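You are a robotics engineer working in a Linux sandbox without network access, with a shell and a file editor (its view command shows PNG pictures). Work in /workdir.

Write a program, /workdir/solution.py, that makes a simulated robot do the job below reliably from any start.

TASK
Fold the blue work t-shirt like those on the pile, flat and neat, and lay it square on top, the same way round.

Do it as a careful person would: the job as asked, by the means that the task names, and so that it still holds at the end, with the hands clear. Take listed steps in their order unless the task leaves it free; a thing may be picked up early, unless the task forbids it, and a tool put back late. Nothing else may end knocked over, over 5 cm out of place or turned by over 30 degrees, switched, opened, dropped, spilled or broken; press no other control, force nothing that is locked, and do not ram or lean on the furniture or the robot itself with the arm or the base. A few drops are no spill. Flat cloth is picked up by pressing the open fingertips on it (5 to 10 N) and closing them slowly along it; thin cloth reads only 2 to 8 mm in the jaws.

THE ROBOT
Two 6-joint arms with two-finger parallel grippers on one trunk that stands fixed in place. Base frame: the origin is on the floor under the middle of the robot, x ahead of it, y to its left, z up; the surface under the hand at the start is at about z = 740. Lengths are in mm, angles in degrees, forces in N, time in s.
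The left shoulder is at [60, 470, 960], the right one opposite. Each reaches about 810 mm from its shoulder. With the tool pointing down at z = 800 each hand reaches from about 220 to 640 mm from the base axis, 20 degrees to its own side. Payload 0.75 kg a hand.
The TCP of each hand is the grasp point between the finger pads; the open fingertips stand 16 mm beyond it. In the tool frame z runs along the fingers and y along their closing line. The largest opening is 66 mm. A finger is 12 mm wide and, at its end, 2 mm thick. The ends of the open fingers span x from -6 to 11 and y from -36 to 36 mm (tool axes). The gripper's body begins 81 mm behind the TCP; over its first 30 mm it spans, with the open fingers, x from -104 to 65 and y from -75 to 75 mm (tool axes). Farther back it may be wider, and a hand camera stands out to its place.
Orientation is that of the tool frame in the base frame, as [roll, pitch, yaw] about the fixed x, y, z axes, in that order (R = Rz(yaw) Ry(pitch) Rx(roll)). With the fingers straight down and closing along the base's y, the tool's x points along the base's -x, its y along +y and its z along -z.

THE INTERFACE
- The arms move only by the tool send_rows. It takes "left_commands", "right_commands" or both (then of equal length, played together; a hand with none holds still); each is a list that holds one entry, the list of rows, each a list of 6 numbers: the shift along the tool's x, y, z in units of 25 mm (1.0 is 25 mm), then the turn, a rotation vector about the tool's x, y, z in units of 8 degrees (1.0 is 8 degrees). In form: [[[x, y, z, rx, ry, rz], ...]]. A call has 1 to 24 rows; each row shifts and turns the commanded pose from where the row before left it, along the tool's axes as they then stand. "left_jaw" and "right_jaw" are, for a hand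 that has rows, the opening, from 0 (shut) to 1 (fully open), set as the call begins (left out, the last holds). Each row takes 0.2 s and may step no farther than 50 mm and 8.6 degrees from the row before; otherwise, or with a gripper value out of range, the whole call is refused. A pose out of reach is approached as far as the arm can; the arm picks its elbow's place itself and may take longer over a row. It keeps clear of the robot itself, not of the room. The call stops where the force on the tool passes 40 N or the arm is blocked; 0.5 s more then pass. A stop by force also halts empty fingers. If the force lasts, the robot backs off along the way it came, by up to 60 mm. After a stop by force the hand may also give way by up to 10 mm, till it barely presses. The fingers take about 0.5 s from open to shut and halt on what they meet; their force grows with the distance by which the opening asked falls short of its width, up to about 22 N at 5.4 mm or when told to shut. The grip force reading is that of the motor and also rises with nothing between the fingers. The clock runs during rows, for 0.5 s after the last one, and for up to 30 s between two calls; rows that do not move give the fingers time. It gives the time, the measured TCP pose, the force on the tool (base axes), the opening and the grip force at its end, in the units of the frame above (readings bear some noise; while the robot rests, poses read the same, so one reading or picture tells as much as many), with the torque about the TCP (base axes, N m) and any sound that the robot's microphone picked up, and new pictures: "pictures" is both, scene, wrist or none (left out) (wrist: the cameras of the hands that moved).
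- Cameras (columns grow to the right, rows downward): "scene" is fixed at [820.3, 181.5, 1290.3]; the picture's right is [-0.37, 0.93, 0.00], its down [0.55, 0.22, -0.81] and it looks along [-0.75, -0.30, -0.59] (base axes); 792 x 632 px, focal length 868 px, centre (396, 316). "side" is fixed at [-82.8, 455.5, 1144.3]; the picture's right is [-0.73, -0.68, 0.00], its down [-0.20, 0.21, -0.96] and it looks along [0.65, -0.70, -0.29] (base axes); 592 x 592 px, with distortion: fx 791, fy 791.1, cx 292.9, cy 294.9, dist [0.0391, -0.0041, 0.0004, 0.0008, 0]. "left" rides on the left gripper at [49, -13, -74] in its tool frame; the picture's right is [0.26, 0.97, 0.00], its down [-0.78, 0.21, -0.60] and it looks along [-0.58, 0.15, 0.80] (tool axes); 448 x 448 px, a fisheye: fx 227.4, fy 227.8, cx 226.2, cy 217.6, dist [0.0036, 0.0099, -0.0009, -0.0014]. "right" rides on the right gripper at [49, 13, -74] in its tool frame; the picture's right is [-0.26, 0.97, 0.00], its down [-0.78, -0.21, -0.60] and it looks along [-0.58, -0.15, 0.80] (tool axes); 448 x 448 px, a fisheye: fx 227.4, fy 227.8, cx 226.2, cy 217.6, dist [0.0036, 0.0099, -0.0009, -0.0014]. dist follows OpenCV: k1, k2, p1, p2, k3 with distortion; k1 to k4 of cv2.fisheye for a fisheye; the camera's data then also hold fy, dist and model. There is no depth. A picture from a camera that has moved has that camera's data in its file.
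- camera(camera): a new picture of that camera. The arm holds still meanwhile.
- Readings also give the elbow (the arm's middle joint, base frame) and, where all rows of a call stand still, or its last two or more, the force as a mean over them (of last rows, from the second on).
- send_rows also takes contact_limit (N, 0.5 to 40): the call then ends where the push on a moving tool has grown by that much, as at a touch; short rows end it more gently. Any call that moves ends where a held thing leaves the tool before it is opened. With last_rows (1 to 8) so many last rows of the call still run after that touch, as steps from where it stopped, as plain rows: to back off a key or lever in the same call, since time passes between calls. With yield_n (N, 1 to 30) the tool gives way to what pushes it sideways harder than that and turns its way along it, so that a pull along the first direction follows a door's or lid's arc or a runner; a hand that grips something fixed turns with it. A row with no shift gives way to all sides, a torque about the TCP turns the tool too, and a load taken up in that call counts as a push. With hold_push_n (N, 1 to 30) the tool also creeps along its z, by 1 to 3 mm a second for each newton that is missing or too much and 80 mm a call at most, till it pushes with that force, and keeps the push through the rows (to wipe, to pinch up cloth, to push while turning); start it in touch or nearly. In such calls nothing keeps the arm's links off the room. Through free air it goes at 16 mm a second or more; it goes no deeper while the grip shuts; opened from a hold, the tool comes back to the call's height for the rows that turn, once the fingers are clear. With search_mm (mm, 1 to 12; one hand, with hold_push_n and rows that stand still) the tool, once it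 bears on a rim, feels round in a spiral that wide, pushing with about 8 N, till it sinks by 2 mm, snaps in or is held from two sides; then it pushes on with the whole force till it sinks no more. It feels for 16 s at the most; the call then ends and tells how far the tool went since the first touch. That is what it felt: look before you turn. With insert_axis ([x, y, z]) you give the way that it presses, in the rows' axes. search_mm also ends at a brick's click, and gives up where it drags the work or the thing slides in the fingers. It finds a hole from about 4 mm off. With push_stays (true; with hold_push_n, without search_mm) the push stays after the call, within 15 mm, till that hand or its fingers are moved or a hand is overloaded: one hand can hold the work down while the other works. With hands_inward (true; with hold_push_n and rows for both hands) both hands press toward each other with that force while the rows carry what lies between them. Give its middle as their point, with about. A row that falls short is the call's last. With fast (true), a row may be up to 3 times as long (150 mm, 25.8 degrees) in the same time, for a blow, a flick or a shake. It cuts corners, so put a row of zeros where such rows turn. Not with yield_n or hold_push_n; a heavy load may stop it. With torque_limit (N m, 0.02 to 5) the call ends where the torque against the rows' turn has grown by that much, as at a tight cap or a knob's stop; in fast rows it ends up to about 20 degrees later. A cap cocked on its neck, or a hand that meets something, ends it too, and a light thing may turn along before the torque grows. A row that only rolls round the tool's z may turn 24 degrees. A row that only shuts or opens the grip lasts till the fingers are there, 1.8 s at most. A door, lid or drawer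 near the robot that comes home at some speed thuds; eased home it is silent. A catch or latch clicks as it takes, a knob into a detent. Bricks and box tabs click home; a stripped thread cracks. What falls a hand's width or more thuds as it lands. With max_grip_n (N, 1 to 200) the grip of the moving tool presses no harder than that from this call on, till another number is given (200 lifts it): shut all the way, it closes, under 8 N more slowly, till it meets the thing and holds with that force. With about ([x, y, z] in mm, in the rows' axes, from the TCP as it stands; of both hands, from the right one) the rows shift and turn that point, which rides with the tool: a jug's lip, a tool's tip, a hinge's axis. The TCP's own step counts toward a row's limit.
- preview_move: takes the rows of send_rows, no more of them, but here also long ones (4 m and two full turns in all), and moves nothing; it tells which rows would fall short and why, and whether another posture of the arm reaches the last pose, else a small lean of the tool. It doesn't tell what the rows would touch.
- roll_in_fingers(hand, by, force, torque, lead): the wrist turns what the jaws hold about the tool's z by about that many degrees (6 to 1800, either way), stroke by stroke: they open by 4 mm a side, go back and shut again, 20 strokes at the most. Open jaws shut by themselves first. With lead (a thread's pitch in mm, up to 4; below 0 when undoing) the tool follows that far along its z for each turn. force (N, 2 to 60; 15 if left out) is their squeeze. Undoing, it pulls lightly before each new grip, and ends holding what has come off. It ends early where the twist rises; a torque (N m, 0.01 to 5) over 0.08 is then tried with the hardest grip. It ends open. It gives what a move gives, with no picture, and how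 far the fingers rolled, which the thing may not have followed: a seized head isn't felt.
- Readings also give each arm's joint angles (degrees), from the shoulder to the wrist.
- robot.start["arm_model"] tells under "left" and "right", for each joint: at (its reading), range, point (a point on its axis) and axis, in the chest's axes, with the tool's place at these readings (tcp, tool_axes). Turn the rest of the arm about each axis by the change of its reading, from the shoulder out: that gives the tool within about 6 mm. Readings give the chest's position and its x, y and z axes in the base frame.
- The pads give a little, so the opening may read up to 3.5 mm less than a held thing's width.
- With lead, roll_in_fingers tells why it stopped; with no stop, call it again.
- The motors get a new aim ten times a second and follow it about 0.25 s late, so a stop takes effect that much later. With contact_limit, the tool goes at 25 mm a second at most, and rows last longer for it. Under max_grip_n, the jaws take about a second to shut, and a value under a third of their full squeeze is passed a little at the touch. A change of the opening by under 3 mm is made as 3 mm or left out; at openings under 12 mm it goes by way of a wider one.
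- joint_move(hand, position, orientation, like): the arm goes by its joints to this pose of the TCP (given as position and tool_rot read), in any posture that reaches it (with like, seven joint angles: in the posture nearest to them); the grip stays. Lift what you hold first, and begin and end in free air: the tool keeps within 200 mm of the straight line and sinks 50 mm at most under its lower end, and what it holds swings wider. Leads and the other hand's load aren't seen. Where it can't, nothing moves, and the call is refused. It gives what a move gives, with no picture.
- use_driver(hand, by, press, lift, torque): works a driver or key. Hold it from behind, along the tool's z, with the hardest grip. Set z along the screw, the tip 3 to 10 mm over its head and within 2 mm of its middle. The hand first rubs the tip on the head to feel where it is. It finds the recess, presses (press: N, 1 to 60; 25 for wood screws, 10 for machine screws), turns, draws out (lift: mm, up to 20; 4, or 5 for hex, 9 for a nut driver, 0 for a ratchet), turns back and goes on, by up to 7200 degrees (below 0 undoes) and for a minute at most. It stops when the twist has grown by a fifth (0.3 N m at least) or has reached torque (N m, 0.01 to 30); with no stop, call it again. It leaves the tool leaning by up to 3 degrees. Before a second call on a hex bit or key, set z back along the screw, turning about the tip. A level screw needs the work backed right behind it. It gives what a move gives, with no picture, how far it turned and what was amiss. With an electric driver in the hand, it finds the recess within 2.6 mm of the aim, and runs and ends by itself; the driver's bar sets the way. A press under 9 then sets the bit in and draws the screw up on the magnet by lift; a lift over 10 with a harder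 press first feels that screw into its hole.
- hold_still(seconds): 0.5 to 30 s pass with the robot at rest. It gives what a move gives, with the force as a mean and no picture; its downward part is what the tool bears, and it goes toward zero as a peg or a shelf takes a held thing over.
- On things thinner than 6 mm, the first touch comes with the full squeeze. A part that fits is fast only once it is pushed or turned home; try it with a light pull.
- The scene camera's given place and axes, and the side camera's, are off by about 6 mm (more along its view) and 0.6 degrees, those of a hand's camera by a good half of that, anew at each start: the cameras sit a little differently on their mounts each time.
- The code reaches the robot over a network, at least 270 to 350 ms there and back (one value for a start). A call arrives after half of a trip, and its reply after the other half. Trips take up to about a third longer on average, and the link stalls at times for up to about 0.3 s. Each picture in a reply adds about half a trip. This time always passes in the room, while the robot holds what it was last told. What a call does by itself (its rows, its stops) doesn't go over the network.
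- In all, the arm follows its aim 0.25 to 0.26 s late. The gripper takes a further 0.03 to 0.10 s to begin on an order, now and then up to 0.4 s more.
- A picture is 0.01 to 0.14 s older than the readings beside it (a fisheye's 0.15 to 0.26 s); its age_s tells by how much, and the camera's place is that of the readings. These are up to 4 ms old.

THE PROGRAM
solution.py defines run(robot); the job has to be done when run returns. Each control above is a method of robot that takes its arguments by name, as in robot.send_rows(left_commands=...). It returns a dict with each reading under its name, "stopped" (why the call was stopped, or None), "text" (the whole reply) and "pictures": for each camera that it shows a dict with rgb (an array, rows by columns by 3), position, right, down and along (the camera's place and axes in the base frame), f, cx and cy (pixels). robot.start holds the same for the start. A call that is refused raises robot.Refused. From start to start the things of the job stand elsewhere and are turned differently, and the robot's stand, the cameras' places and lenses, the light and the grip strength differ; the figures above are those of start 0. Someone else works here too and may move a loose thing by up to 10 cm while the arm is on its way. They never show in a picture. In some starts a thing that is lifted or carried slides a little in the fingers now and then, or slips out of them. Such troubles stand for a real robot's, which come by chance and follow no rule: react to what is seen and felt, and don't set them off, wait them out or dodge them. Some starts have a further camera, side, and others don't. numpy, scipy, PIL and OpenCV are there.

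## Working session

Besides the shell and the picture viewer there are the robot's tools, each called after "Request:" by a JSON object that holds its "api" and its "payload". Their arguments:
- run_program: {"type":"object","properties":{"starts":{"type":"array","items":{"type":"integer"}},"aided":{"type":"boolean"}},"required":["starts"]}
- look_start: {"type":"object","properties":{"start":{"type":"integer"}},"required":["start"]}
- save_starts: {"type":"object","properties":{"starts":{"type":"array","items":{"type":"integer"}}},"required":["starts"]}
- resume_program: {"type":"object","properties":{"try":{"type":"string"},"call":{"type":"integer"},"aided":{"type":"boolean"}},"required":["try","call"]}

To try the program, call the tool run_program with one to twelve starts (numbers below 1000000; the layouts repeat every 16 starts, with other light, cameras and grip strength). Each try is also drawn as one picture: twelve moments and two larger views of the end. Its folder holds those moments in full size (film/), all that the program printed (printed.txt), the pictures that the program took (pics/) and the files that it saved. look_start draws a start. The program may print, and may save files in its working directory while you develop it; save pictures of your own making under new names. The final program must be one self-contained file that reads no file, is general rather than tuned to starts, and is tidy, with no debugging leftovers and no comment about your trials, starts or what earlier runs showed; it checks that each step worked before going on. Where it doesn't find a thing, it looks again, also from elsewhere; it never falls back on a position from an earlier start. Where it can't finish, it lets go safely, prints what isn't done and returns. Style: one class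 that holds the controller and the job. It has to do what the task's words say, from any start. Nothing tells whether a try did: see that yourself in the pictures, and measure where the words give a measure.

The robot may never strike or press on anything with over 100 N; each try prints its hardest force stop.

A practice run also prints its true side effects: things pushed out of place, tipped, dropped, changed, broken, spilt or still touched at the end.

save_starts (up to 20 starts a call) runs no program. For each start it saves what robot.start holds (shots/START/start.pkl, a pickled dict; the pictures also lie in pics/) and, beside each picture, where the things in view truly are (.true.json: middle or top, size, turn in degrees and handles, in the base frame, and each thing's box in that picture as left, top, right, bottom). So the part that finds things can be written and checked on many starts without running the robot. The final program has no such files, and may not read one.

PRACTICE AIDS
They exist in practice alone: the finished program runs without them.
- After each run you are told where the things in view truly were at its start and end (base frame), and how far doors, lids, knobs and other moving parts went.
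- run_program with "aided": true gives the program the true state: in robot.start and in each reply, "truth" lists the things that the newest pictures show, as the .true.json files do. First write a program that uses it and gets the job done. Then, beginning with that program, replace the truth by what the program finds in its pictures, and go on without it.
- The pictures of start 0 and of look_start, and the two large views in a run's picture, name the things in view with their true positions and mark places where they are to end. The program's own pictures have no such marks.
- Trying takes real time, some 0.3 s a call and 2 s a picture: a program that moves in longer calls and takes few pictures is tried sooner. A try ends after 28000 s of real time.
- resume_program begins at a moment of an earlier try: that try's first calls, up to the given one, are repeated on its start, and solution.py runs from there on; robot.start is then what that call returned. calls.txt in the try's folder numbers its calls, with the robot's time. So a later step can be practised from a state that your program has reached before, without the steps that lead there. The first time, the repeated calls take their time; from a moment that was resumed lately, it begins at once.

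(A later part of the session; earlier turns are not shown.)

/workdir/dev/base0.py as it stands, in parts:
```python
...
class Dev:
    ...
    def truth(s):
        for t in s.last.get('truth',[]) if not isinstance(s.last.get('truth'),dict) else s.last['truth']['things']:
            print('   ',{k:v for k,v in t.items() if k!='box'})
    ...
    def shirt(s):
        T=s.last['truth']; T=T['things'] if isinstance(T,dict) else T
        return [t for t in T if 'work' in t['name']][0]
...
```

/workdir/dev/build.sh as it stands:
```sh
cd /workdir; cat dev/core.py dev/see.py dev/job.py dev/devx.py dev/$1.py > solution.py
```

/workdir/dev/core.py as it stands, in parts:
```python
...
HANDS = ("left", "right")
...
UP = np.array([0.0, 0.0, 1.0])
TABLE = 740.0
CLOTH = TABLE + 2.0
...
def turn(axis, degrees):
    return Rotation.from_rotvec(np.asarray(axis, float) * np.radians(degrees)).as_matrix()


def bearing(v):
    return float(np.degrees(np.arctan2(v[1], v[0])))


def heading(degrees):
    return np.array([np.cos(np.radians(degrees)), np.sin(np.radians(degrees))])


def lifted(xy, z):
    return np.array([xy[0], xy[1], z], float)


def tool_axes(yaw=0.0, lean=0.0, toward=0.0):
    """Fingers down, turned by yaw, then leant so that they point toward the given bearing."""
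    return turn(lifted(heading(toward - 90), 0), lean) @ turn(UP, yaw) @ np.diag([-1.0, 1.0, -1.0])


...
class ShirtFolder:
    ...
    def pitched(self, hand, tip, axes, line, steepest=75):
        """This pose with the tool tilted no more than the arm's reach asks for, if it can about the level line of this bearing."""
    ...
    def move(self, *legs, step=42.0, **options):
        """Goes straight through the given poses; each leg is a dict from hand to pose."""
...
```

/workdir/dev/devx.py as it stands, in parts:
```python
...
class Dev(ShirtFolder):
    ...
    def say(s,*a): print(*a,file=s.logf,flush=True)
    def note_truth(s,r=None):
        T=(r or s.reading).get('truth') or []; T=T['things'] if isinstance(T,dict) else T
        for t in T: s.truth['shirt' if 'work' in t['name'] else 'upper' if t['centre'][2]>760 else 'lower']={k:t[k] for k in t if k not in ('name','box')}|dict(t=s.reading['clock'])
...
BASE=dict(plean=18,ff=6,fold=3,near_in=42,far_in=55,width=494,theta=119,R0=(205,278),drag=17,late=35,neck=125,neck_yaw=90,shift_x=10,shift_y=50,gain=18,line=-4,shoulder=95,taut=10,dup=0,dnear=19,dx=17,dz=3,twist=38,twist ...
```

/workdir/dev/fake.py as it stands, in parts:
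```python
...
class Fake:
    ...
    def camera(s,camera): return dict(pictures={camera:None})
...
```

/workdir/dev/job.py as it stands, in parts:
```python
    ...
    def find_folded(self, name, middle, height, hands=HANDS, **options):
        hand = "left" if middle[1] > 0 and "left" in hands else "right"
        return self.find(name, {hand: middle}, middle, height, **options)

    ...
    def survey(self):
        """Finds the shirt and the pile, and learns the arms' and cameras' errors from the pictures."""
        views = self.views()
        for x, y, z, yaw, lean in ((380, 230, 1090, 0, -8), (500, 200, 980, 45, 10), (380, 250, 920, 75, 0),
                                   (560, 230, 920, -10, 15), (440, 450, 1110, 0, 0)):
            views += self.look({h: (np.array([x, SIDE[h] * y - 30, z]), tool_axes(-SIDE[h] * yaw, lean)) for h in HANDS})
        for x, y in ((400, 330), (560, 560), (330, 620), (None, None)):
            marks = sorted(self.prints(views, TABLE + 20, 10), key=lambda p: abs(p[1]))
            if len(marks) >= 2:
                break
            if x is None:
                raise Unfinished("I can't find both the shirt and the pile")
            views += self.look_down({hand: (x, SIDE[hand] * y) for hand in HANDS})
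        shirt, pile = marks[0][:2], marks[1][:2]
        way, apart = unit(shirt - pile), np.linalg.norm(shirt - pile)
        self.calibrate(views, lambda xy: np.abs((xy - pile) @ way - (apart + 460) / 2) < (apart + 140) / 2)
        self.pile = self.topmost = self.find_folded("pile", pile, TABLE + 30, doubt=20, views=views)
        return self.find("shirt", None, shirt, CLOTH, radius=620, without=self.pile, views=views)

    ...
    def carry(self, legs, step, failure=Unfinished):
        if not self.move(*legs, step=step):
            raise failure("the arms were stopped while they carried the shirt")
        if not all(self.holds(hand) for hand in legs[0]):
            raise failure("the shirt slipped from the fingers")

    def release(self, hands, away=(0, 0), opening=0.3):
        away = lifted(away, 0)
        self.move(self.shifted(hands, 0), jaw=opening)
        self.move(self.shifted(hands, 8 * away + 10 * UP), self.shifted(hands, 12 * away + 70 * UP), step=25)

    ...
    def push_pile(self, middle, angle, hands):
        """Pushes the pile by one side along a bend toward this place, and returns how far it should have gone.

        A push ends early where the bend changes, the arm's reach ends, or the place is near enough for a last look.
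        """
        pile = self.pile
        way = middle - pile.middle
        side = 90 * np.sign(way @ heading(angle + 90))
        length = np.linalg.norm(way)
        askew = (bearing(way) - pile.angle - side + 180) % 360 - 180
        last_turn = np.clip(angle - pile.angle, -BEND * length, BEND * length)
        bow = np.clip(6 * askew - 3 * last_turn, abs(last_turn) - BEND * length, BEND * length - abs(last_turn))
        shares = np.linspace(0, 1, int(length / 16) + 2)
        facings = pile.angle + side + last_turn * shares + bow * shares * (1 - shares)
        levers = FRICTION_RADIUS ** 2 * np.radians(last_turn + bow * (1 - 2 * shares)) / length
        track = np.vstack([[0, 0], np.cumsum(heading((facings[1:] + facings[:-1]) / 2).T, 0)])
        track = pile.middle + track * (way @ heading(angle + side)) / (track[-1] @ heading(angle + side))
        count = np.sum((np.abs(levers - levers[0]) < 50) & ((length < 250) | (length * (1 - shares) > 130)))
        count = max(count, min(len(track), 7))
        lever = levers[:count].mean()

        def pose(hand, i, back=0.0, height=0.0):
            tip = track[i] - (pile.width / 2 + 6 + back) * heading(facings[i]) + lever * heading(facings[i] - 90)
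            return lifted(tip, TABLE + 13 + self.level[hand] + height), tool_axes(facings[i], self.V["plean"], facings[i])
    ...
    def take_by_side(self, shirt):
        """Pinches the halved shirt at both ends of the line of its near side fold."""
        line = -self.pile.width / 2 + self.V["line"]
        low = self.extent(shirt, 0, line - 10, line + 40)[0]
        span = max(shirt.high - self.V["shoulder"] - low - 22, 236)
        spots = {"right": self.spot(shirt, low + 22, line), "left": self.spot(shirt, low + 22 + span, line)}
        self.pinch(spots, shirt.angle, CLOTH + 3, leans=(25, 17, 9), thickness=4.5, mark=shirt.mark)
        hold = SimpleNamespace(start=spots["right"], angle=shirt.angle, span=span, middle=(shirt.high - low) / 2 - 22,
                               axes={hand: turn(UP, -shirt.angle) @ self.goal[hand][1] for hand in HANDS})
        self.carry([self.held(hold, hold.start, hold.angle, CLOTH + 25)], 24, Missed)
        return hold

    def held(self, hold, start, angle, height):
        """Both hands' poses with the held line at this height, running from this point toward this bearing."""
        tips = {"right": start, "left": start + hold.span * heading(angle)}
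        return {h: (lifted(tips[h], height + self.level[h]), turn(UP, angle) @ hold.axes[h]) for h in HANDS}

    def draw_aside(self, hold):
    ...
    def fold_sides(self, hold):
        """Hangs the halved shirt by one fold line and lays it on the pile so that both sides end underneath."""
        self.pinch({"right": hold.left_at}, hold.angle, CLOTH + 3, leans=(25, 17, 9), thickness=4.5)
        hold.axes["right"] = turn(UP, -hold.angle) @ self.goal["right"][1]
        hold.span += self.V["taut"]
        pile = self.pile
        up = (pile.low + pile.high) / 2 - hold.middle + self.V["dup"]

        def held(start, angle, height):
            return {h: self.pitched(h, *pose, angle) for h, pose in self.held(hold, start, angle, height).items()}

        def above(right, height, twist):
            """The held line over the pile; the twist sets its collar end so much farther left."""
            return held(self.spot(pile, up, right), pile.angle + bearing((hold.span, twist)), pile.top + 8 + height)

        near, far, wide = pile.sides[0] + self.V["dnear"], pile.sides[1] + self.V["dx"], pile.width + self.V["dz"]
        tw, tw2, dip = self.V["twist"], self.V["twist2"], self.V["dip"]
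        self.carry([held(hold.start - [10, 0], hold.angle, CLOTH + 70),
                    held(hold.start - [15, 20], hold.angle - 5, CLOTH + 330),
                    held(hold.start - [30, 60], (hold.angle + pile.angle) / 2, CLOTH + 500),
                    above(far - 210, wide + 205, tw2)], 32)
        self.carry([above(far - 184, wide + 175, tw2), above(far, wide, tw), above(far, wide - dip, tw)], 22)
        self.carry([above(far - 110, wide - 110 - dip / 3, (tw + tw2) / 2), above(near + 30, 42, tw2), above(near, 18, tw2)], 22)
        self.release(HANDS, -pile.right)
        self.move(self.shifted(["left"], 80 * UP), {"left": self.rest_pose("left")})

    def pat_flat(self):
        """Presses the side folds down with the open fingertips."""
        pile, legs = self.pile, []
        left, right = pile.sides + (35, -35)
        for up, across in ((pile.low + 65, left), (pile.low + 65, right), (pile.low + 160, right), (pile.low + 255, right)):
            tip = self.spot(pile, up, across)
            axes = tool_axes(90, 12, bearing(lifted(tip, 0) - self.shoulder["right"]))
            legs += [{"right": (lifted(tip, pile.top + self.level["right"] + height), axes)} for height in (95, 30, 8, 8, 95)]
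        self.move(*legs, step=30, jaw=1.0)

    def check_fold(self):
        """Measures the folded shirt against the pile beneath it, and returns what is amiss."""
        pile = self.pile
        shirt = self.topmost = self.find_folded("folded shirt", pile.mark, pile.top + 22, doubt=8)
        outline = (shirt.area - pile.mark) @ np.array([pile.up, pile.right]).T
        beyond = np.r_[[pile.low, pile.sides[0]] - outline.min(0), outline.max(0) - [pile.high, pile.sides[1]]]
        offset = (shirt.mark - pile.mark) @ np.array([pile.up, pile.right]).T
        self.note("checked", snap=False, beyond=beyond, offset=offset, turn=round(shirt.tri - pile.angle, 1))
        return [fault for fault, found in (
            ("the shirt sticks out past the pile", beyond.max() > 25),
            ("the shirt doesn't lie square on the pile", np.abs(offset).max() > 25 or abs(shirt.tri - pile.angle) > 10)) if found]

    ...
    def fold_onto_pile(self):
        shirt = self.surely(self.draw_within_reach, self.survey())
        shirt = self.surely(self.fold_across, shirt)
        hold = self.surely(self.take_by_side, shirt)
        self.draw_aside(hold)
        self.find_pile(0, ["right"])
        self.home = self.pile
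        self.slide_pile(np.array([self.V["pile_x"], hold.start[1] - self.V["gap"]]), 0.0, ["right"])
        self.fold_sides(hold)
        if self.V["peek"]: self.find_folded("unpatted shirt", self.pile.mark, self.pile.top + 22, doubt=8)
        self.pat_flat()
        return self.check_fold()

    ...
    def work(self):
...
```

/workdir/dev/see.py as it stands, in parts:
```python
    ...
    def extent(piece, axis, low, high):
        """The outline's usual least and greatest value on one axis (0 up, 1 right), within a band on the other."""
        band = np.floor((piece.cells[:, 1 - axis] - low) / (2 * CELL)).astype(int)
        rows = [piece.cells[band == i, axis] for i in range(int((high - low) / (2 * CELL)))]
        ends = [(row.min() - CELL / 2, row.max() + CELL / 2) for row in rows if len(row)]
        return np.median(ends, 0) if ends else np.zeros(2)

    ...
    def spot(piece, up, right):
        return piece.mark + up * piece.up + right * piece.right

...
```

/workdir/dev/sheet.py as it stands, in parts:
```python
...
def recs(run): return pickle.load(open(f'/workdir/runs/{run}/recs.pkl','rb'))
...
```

```bash
cd /workdir && cp dev/job.py dev/job_x8.py && python3 - <<'EOF'
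s=open('dev/job.py').read()
s=s.replace('''self.find_folded("pile", pile, TABLE + 30, doubt=20, views=views)''','''self.find_folded("pile", pile, TABLE + 31, views=views)''')
s=s.replace('''        line = -self.pile.width / 2 + self.V["line"]
        low = self.extent(shirt, 0, line - 10, line + 40)[0]
        span = max(shirt.high - self.V["shoulder"] - low - 22, 236)
        spots = {"right": self.spot(shirt, low + 22, line), "left": self.spot(shirt, low + 22 + span, line)}
''','''        line = -self.pile.width / 2
        low = self.extent(shirt, 0, line - 20, line + 40)[0]
        span = max(shirt.high - self.V["shoulder"] - low - 22, 236)
        spots = {"right": self.spot(shirt, low + 22, line + self.V["line"][0]), "left": self.spot(shirt, low + 22 + span, line + self.V["line"][1])}
''')
a=s.index('        pile = self.pile\n        up = (pile.low'); b=s.index('        self.release(HANDS, -pile.right)')
s=s[:a]+'''        pile, V = self.pile, self.V
        (near, far), wide = pile.sides, pile.width
        middle = (pile.low + pile.high + hold.span) / 2 - hold.middle

        def held(start, angle, height, rise=0):
            poses = self.held(hold, start, angle, height, rise)
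            return {hand: self.pitched(hand, *pose, angle) for hand, pose in poses.items()}

        def above(side, height, waist, collar):
            """The held line over the pile; each end lies so far to the right of this side and over this height."""
            right, rise = np.subtract(collar, waist)
            along = np.sqrt(hold.span ** 2 - right ** 2 - rise ** 2)
            return held(self.spot(pile, middle - along / 2, side + waist[0]), pile.angle - bearing((along, right)),
                        pile.top + height + waist[1], rise)

        self.carry([held(hold.start - [10, 0], hold.angle, CLOTH + 70),
                    held(hold.start - [15, 20], hold.angle - 5, CLOTH + 330),
                    held(hold.start - [30, 60], (hold.angle + pile.angle) / 2, CLOTH + 500),
                    above(far, wide, *V["top"])], 32)
        self.carry([above(far, wide, *ends) for ends in V["down"]], 22)
        self.carry([above(far, wide, *ends) for ends in V["back"]] + [above(near, 0, *ends) for ends in V["last"]], 22)
        self.truth_now("laid")
'''+s[b:]
s=s.replace('''    def held(self, hold, start, angle, height):
        """Both hands' poses with the held line at this height, running from this point toward this bearing."""
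        tips = {"right": start, "left": start + hold.span * heading(angle)}
        return {h: (lifted(tips[h], height + self.level[h]), turn(UP, angle) @ hold.axes[h]) for h in HANDS}
''','''    def held(self, hold, start, angle, height, rise=0):
        """Both hands' poses with the held line running from this point and height toward this bearing."""
        tips = {"right": lifted(start, height),
                "left": lifted(start + np.sqrt(hold.span ** 2 - rise ** 2) * heading(angle), height + rise)}
        return {h: (tips[h] + UP * self.level[h], turn(UP, angle) @ hold.axes[h]) for h in HANDS}
''')
a=s.index('        pile, legs = self.pile, []'); b=s.index('    def check_fold')
s=s[:a]+'''        pile = self.pile
        left, right = pile.sides
        self.truth_now("released")
        for up, across in ((45, left + 30), (45, right - 70), (45, right - 45), (45, right - 22), (150, right - 28), (255, right - 28)):
            tip = self.spot(pile, pile.low + up, across)
            axes = tool_axes(90, 12, bearing(lifted(tip, 0) - self.shoulder["right"]))
            self.move(*[{"right": (lifted(tip, pile.top + self.level["right"] + height), axes)} for height in (95, 38, 17, 17, 95)],
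                      step=30, jaw=1.0)
            self.truth_now(f"pat{up}_{across:.0f}")

'''+s[b:]
s=s.replace('''        if self.V["peek"]: self.find_folded("unpatted shirt", self.pile.mark, self.pile.top + 22, doubt=8)\n''','')
open('dev/job.py','w').write(s)
d=open('dev/devx.py').read()
d=d.replace("STEPS=(","""    def truth_now(s,tag):
        r=s.robot.camera(camera='scene'); s.note_truth(r); s.recs.append(('shot '+tag,[('scene',r['pictures']['scene'])],dict(s.truth)))
        s.say('LAY',tag,0,repr({k:s.truth.get(k) for k in ('shirt','upper')}))
STEPS=(""")
d=d[:d.index('BASE=')]+'''BASE=dict(plean=18,ff=6,fold=3,near_in=42,far_in=55,width=494,theta=119,R0=(205,278),drag=17,late=35,neck=125,neck_yaw=90,shift_x=10,shift_y=50,gain=18,line=(-15,-7),shoulder=95,taut=10,
  pile_x=409,gap=184,end=(330,143),via=(20,-10),end_angle=96,spread=33,
  top=((-193,216),(-205,216)), down=[((-167,186),(-179,186)),((35,17),(-21,13)),((35,2),(-21,-2))], back=[((-82,-101),(-118,-104))], last=[((55,50),(39,50)),((25,27),(9,27))])
'''
open('dev/devx.py','w').write(d)
EOF
cat > dev/e20.py <<'EOF'
VAR=dict(A={},
 B=dict(down=[((-167,186),(-179,186)),((35,17),(-21,13))],back=[((-20,0),(-70,-5)),((-95,-62),(-125,-72)),((-160,-135),(-180,-145))]),
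 C=dict(top=((-165,216),(-205,216)),down=[((-125,186),(-179,186)),((40,17),(-21,13)),((40,2),(-21,-2))]),
 D=dict(back=[((25,-5),(-75,-65)),((-45,-65),(-140,-130))]),
 E=dict(back=[((-60,-95),(-60,-50)),((-140,-170),(-135,-125))]),
 F=dict(line=(-28,-7),down=[((-167,186),(-179,186)),((35,27),(-21,13)),((35,12),(-21,-2))]))
def run(robot):
    d=Dev(robot); d.V=dict(BASE); name={13:'A',0:'A',12:'B',7:'B',8:'C',1:'C',4:'D',5:'D',10:'E',3:'E',2:'F',11:'F'}.get(d.lay,'A')
    d.V.update(VAR[name]); d.say('V',name,d.lay)
    d.work(); d.truth_now('end'); pickle.dump(d.recs,open('recs.pkl','wb'))
EOF
sh dev/build.sh e20; python3 dev/fake.py 13 12 4 10 2>&1 | tail -12;  grep "fold_sides  \|pat_flat" tmp/f/log.txt | cut -c1-120
```

```text
The shirt lies folded on the pile.
calls 76 clock 207
The shirt lies folded on the pile.
calls 99 clock 263
The shirt lies folded on the pile.
calls 93 clock 250
The shirt lies folded on the pile.
calls 87 clock 230
fold_sides               #65 t=150.9 l tip=[ 507.1   20.5 1268.8] err=[-0.  0.  0.] lean=73 F=[0 0 8] w=6 g=0.0 q=[10. 8
fold_sides               #65 t=150.9 r tip=[ 252.     5.1 1272.8] err=[-0. -0.  0.] lean=50 F=[0 0 8] w=6 g=0.0 q=[19. 7
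fold_sides               #66 t=154.7 l tip=[ 506.5 -163.5 1050.8] err=[-0. -0.  0.] lean=76 F=[0 0 8] w=6 g=0.0 q=[10. 8
fold_sides               #66 t=154.7 r tip=[ 258.  -222.8 1058.8] err=[-0. -0. -0.] lean=25 F=[0 0 8] w=6 g=0.0 q=[19. 7
fold_sides               #67 t=160.0 l tip=[506.   95.  791.3] err=[-0. -0.  0.] lean=25 F=[0 0 8] w=6 g=0.0 q=[10. 84. 
fold_sides               #67 t=160.0 r tip=[251.2  75.7 795.3] err=[-0.  0.  0.] lean=25 F=[0 0 8] w=6 g=0.0 q=[19. 75. 
fold_sides               #71 t=165.5 l tip=[ 380.  380. 1080.] err=[-0.  0. -0.] lean=0 F=[0 0 8] w=19.8 g=0.0 q=[10. 84
pat_flat                 #73 t=170.0 r tip=[270.4  71.  863.3] err=[-0.  0.  0.] lean=12 F=[0 0 8] w=66.0 g=0.0 q=[19. 7
pat_flat                 #75 t=173.6 r tip=[ 272.9 -117.6  863.3] err=[-0.  0. -0.] lean=12 F=[0 0 8] w=66.0 g=0.0 q=[19
pat_flat                 #77 t=176.1 r tip=[ 273.2 -142.6  863.3] err=[-0.  0. -0.] lean=12 F=[0 0 8] w=66.0 g=0.0 q=[19
pat_flat                 #79 t=178.5 r tip=[ 273.5 -165.6  863.3] err=[-0.  0. -0.] lean=12 F=[0 0 8] w=66.0 g=0.0 q=[19
pat_flat                 #81 t=181.6 r tip=[ 378.5 -158.2  863.3] err=[-0.  0. -0.] lean=12 F=[0 0 8] w=66.0 g=0.0 q=[19
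pat_flat                 #83 t=184.6 r tip=[ 483.4 -156.8  863.3] err=[-0. -0. -0.] lean=12 F=[0 0 8] w=66.0 g=0.0 q=[19
```

Request:
{"api": "run_program", "payload": {"starts": [29,16,28,23,24,17,20,21,26,19,18,27], "aided": true}}

```text
start 29: the program ran to its end; ended at 269 s after 101 calls; force stops 0; side effects: none; picture: runs/028_start29/film.png
truly, at the start (base frame, mm): blue work t-shirt middle [438.0, 106.0, 744.0], its own corners (two of the hem, then the upper outer ends) [[238.0, -264.0, 742.0], [605.0, -251.0, 742.0], [694.0, 300.0, 742.0], [211.0, 278.0, 658.0]], the middle of its top edge [445.0, 416.0, 742.0], 78% lying open
truly, at the end (base frame, mm): blue work t-shirt middle [414.0, -437.0, 791.0], its own corners (two of the hem, then the upper outer ends) [[530.0, -392.0, 781.0], [535.0, -471.0, 781.0], [482.0, -434.0, 782.0], [472.0, -469.0, 799.0]], the middle of its top edge [600.0, -439.0, 781.0], 31% lying open; folded blue t-shirt middle [428.0, -426.0, 769.0], turned -89.0 degrees; folded blue t-shirt middle [421.0, -429.0, 750.0], turned -92.0 degrees
The shirt lies folded on the pile.

start 16: the program ran to its end; ended at 311 s after 122 calls; force stops 0; side effects: none; picture: runs/028_start16/film.png
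truly, at the start (base frame, mm): blue work t-shirt middle [438.0, 6.0, 744.0], its own corners (two of the hem, then the upper outer ends) [[238.0, -364.0, 742.0], [605.0, -352.0, 742.0], [695.0, 200.0, 742.0], [211.0, 178.0, 658.0]], the middle of its top edge [445.0, 316.0, 742.0], 78% lying open; folded blue t-shirt middle [447.0, -536.0, 769.0], turned -88.0 degrees; folded blue t-shirt middle [440.0, -530.0, 750.0], turned -91.0 degrees
truly, at the end (base frame, mm): blue work t-shirt middle [429.0, -523.0, 790.0], its own corners (two of the hem, then the upper outer ends) [[564.0, -470.0, 781.0], [545.0, -564.0, 782.0], [498.0, -490.0, 780.0], [474.0, -525.0, 784.0]], the middle of its top edge [617.0, -523.0, 781.0], 31% lying open; folded blue t-shirt middle [448.0, -531.0, 769.0], turned -88.0 degrees; folded blue t-shirt middle [441.0, -526.0, 750.0], turned -90.0 degrees
The shirt lies folded on the pile.

start 28: the program ran to its end; ended at 316 s after 119 calls; force stops 0; side effects: none; picture: runs/028_start28/film.png
truly, at the start (base frame, mm): blue work t-shirt middle [438.0, 56.0, 744.0], its own corners (two of the hem, then the upper outer ends) [[238.0, -314.0, 742.0], [605.0, -302.0, 742.0], [695.0, 250.0, 742.0], [211.0, 228.0, 658.0]], the middle of its top edge [445.0, 366.0, 742.0], 78% lying open; folded blue t-shirt middle [551.0, -494.0, 769.0], turned -88.0 degrees; folded blue t-shirt middle [545.0, -489.0, 750.0], turned -90.0 degrees
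truly, at the end (base frame, mm): blue work t-shirt middle [525.0, -502.0, 791.0], its own corners (two of the hem, then the upper outer ends) [[668.0, -451.0, 781.0], [643.0, -519.0, 781.0], [600.0, -486.0, 780.0], [563.0, -534.0, 794.0]], the middle of its top edge [706.0, -503.0, 781.0], 29% lying open; folded blue t-shirt middle [549.0, -488.0, 769.0], turned -89.0 degrees; folded blue t-shirt middle [541.0, -482.0, 750.0], turned -90.0 degrees
The shirt lies folded on the pile.

start 23: the program ran to its end; ended at 309 s after 118 calls; force stops 0; side effects: none; picture: runs/028_start23/film.png
truly, at the start (base frame, mm): blue work t-shirt middle [438.0, -44.0, 744.0], its own corners (two of the hem, then the upper outer ends) [[238.0, -414.0, 742.0], [605.0, -401.0, 742.0], [694.0, 150.0, 742.0], [211.0, 128.0, 658.0]], the middle of its top edge [445.0, 266.0, 742.0], 78% lying open; folded blue t-shirt middle [470.0, -580.0, 769.0], turned -90.0 degrees; folded blue t-shirt middle [464.0, -574.0, 750.0], turned -92.0 degrees
truly, at the end (base frame, mm): blue work t-shirt middle [452.0, -585.0, 792.0], its own corners (two of the hem, then the upper outer ends) [[613.0, -515.0, 781.0], [559.0, -600.0, 781.0], [513.0, -566.0, 780.0], [490.0, -600.0, 795.0]], the middle of its top edge [631.0, -589.0, 781.0], 29% lying open; folded blue t-shirt middle [471.0, -574.0, 769.0], turned -90.0 degrees; folded blue t-shirt middle [465.0, -570.0, 750.0], turned -91.0 degrees
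The shirt lies folded on the pile.

start 24: the program ran to its end; ended at 342 s after 127 calls; force stops 0; side effects: none; picture: runs/028_start24/film.png
truly, at the start (base frame, mm): blue work t-shirt middle [438.0, 56.0, 744.0], its own corners (two of the hem, then the upper outer ends) [[238.0, -314.0, 742.0], [605.0, -302.0, 742.0], [695.0, 250.0, 742.0], [211.0, 228.0, 658.0]], the middle of its top edge [445.0, 366.0, 742.0], 78% lying open; folded blue t-shirt middle [461.0, -492.0, 769.0], turned -90.0 degrees; folded blue t-shirt middle [455.0, -486.0, 750.0], turned -92.0 degrees
truly, at the end (base frame, mm): blue work t-shirt middle [427.0, -497.0, 789.0], its own corners (two of the hem, then the upper outer ends) [[579.0, -436.0, 781.0], [541.0, -535.0, 781.0], [507.0, -471.0, 781.0], [473.0, -537.0, 788.0]], the middle of its top edge [611.0, -499.0, 782.0], 30% lying open
The shirt lies folded on the pile.

start 17: the program ran to its end; ended at 316 s after 117 calls; force stops 0; side effects: none; picture: runs/028_start17/film.png
truly, at the start (base frame, mm): blue work t-shirt middle [438.0, -94.0, 744.0], its own corners (two of the hem, then the upper outer ends) [[238.0, -464.0, 742.0], [605.0, -452.0, 742.0], [695.0, 100.0, 742.0], [211.0, 78.0, 658.0]], the middle of its top edge [445.0, 216.0, 742.0], 78% lying open
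truly, at the end (base frame, mm): blue work t-shirt middle [451.0, -620.0, 789.0], its own corners (two of the hem, then the upper outer ends) [[602.0, -568.0, 781.0], [587.0, -665.0, 780.0], [517.0, -579.0, 780.0], [500.0, -657.0, 787.0]], the middle of its top edge [629.0, -616.0, 781.0], 30% lying open; folded blue t-shirt middle [467.0, -609.0, 769.0], turned -88.0 degrees; folded blue t-shirt middle [460.0, -605.0, 750.0], turned -89.0 degrees
The shirt lies folded on the pile.

start 20: the program ran to its end; ended at 330 s after 126 calls; force stops 0; side effects: none; picture: runs/028_start20/film.png
truly, at the start (base frame, mm): blue work t-shirt middle [438.0, 6.0, 744.0], its own corners (two of the hem, then the upper outer ends) [[238.0, -364.0, 742.0], [605.0, -352.0, 742.0], [695.0, 200.0, 742.0], [211.0, 178.0, 658.0]], the middle of its top edge [445.0, 316.0, 742.0], 78% lying open
truly, at the end (base frame, mm): blue work t-shirt middle [467.0, -550.0, 791.0], its own corners (two of the hem, then the upper outer ends) [[611.0, -506.0, 781.0], [581.0, -578.0, 781.0], [517.0, -512.0, 780.0], [521.0, -593.0, 791.0]], the middle of its top edge [653.0, -561.0, 781.0], 30% lying open; folded blue t-shirt middle [484.0, -532.0, 769.0], turned -90.0 degrees; folded blue t-shirt middle [476.0, -531.0, 750.0], turned -92.0 degrees
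The shirt lies folded on the pile.

start 21: the program ran to its end; ended at 335 s after 126 calls; force stops 0; side effects: none; picture: runs/028_start21/film.png
truly, at the start (base frame, mm): blue work t-shirt middle [438.0, -94.0, 744.0], its own corners (two of the hem, then the upper outer ends) [[238.0, -464.0, 742.0], [605.0, -452.0, 742.0], [695.0, 100.0, 742.0], [211.0, 78.0, 658.0]], the middle of its top edge [445.0, 216.0, 742.0], 78% lying open; folded blue t-shirt middle [516.0, -625.0, 769.0], turned -90.0 degrees; folded blue t-shirt middle [510.0, -619.0, 750.0], turned -92.0 degrees
truly, at the end (base frame, mm): blue work t-shirt middle [480.0, -633.0, 792.0], its own corners (two of the hem, then the upper outer ends) [[623.0, -585.0, 783.0], [591.0, -666.0, 781.0], [538.0, -616.0, 780.0], [514.0, -662.0, 793.0]], the middle of its top edge [662.0, -640.0, 781.0], 29% lying open; folded blue t-shirt middle [504.0, -618.0, 769.0], turned -90.0 degrees; folded blue t-shirt middle [498.0, -615.0, 750.0], turned -90.0 degrees
The shirt lies folded on the pile.

start 26: the program ran to its end; ended at 285 s after 108 calls; force stops 0; side effects: none; picture: runs/028_start26/film.png
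truly, at the start (base frame, mm): blue work t-shirt middle [438.0, 56.0, 744.0], its own corners (two of the hem, then the upper outer ends) [[238.0, -314.0, 742.0], [605.0, -301.0, 742.0], [694.0, 250.0, 742.0], [211.0, 228.0, 658.0]], the middle of its top edge [445.0, 366.0, 742.0], 78% lying open
truly, at the end (base frame, mm): blue work t-shirt middle [419.0, -489.0, 790.0], its own corners (two of the hem, then the upper outer ends) [[560.0, -437.0, 781.0], [545.0, -518.0, 783.0], [481.0, -455.0, 780.0], [458.0, -523.0, 788.0]], the middle of its top edge [606.0, -501.0, 781.0], 30% lying open; folded blue t-shirt middle [437.0, -474.0, 769.0], turned -91.0 degrees; folded blue t-shirt middle [431.0, -470.0, 750.0], turned -92.0 degrees
The shirt lies folded on the pile.

start 19: the program ran to its end; ended at 334 s after 126 calls; force stops 0; side effects: none; picture: runs/028_start19/film.png
truly, at the start (base frame, mm): blue work t-shirt middle [438.0, -44.0, 744.0], its own corners (two of the hem, then the upper outer ends) [[238.0, -414.0, 742.0], [605.0, -401.0, 742.0], [694.0, 150.0, 742.0], [211.0, 128.0, 658.0]], the middle of its top edge [445.0, 266.0, 742.0], 78% lying open; folded blue t-shirt middle [476.0, -575.0, 769.0], turned -88.0 degrees; folded blue t-shirt middle [470.0, -570.0, 750.0], turned -91.0 degrees
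truly, at the end (base frame, mm): blue work t-shirt middle [455.0, -588.0, 791.0], its own corners (two of the hem, then the upper outer ends) [[594.0, -540.0, 781.0], [602.0, -617.0, 781.0], [513.0, -559.0, 780.0], [487.0, -629.0, 790.0]], the middle of its top edge [634.0, -581.0, 781.0], 29% lying open; folded blue t-shirt middle [462.0, -575.0, 769.0], turned -86.0 degrees; folded blue t-shirt middle [455.0, -572.0, 750.0], turned -87.0 degrees
The shirt lies folded on the pile.

start 18: the program ran to its end; ended at 298 s after 116 calls; force stops 0; side effects: none; picture: runs/028_start18/film.png
truly, at the start (base frame, mm): blue work t-shirt middle [438.0, 6.0, 744.0], its own corners (two of the hem, then the upper outer ends) [[238.0, -364.0, 742.0], [605.0, -352.0, 742.0], [695.0, 200.0, 742.0], [211.0, 178.0, 658.0]], the middle of its top edge [445.0, 316.0, 742.0], 78% lying open
truly, at the end (base frame, mm): blue work t-shirt middle [445.0, -530.0, 790.0], its own corners (two of the hem, then the upper outer ends) [[591.0, -482.0, 781.0], [577.0, -567.0, 781.0], [512.0, -483.0, 780.0], [497.0, -565.0, 794.0]], the middle of its top edge [618.0, -526.0, 781.0], 28% lying open; folded blue t-shirt middle [452.0, -518.0, 769.0], turned -88.0 degrees; folded blue t-shirt middle [445.0, -520.0, 750.0], turned -90.0 degrees
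The shirt lies folded on the pile.

start 27: the program ran to its end; ended at 308 s after 114 calls; force stops 0; side effects: none; picture: runs/028_start27/film.png
truly, at the start (base frame, mm): blue work t-shirt middle [438.0, -44.0, 744.0], its own corners (two of the hem, then the upper outer ends) [[238.0, -414.0, 742.0], [605.0, -401.0, 742.0], [694.0, 150.0, 742.0], [211.0, 128.0, 658.0]], the middle of its top edge [445.0, 266.0, 742.0], 78% lying open
truly, at the end (base frame, mm): blue work t-shirt middle [473.0, -580.0, 790.0], its own corners (two of the hem, then the upper outer ends) [[615.0, -527.0, 781.0], [619.0, -603.0, 781.0], [536.0, -536.0, 780.0], [520.0, -617.0, 789.0]], the middle of its top edge [647.0, -566.0, 781.0], 28% lying open; folded blue t-shirt middle [481.0, -573.0, 769.0], turned -85.0 degrees; folded blue t-shirt middle [473.0, -570.0, 750.0], turned -87.0 degrees
The shirt lies folded on the pile.
```

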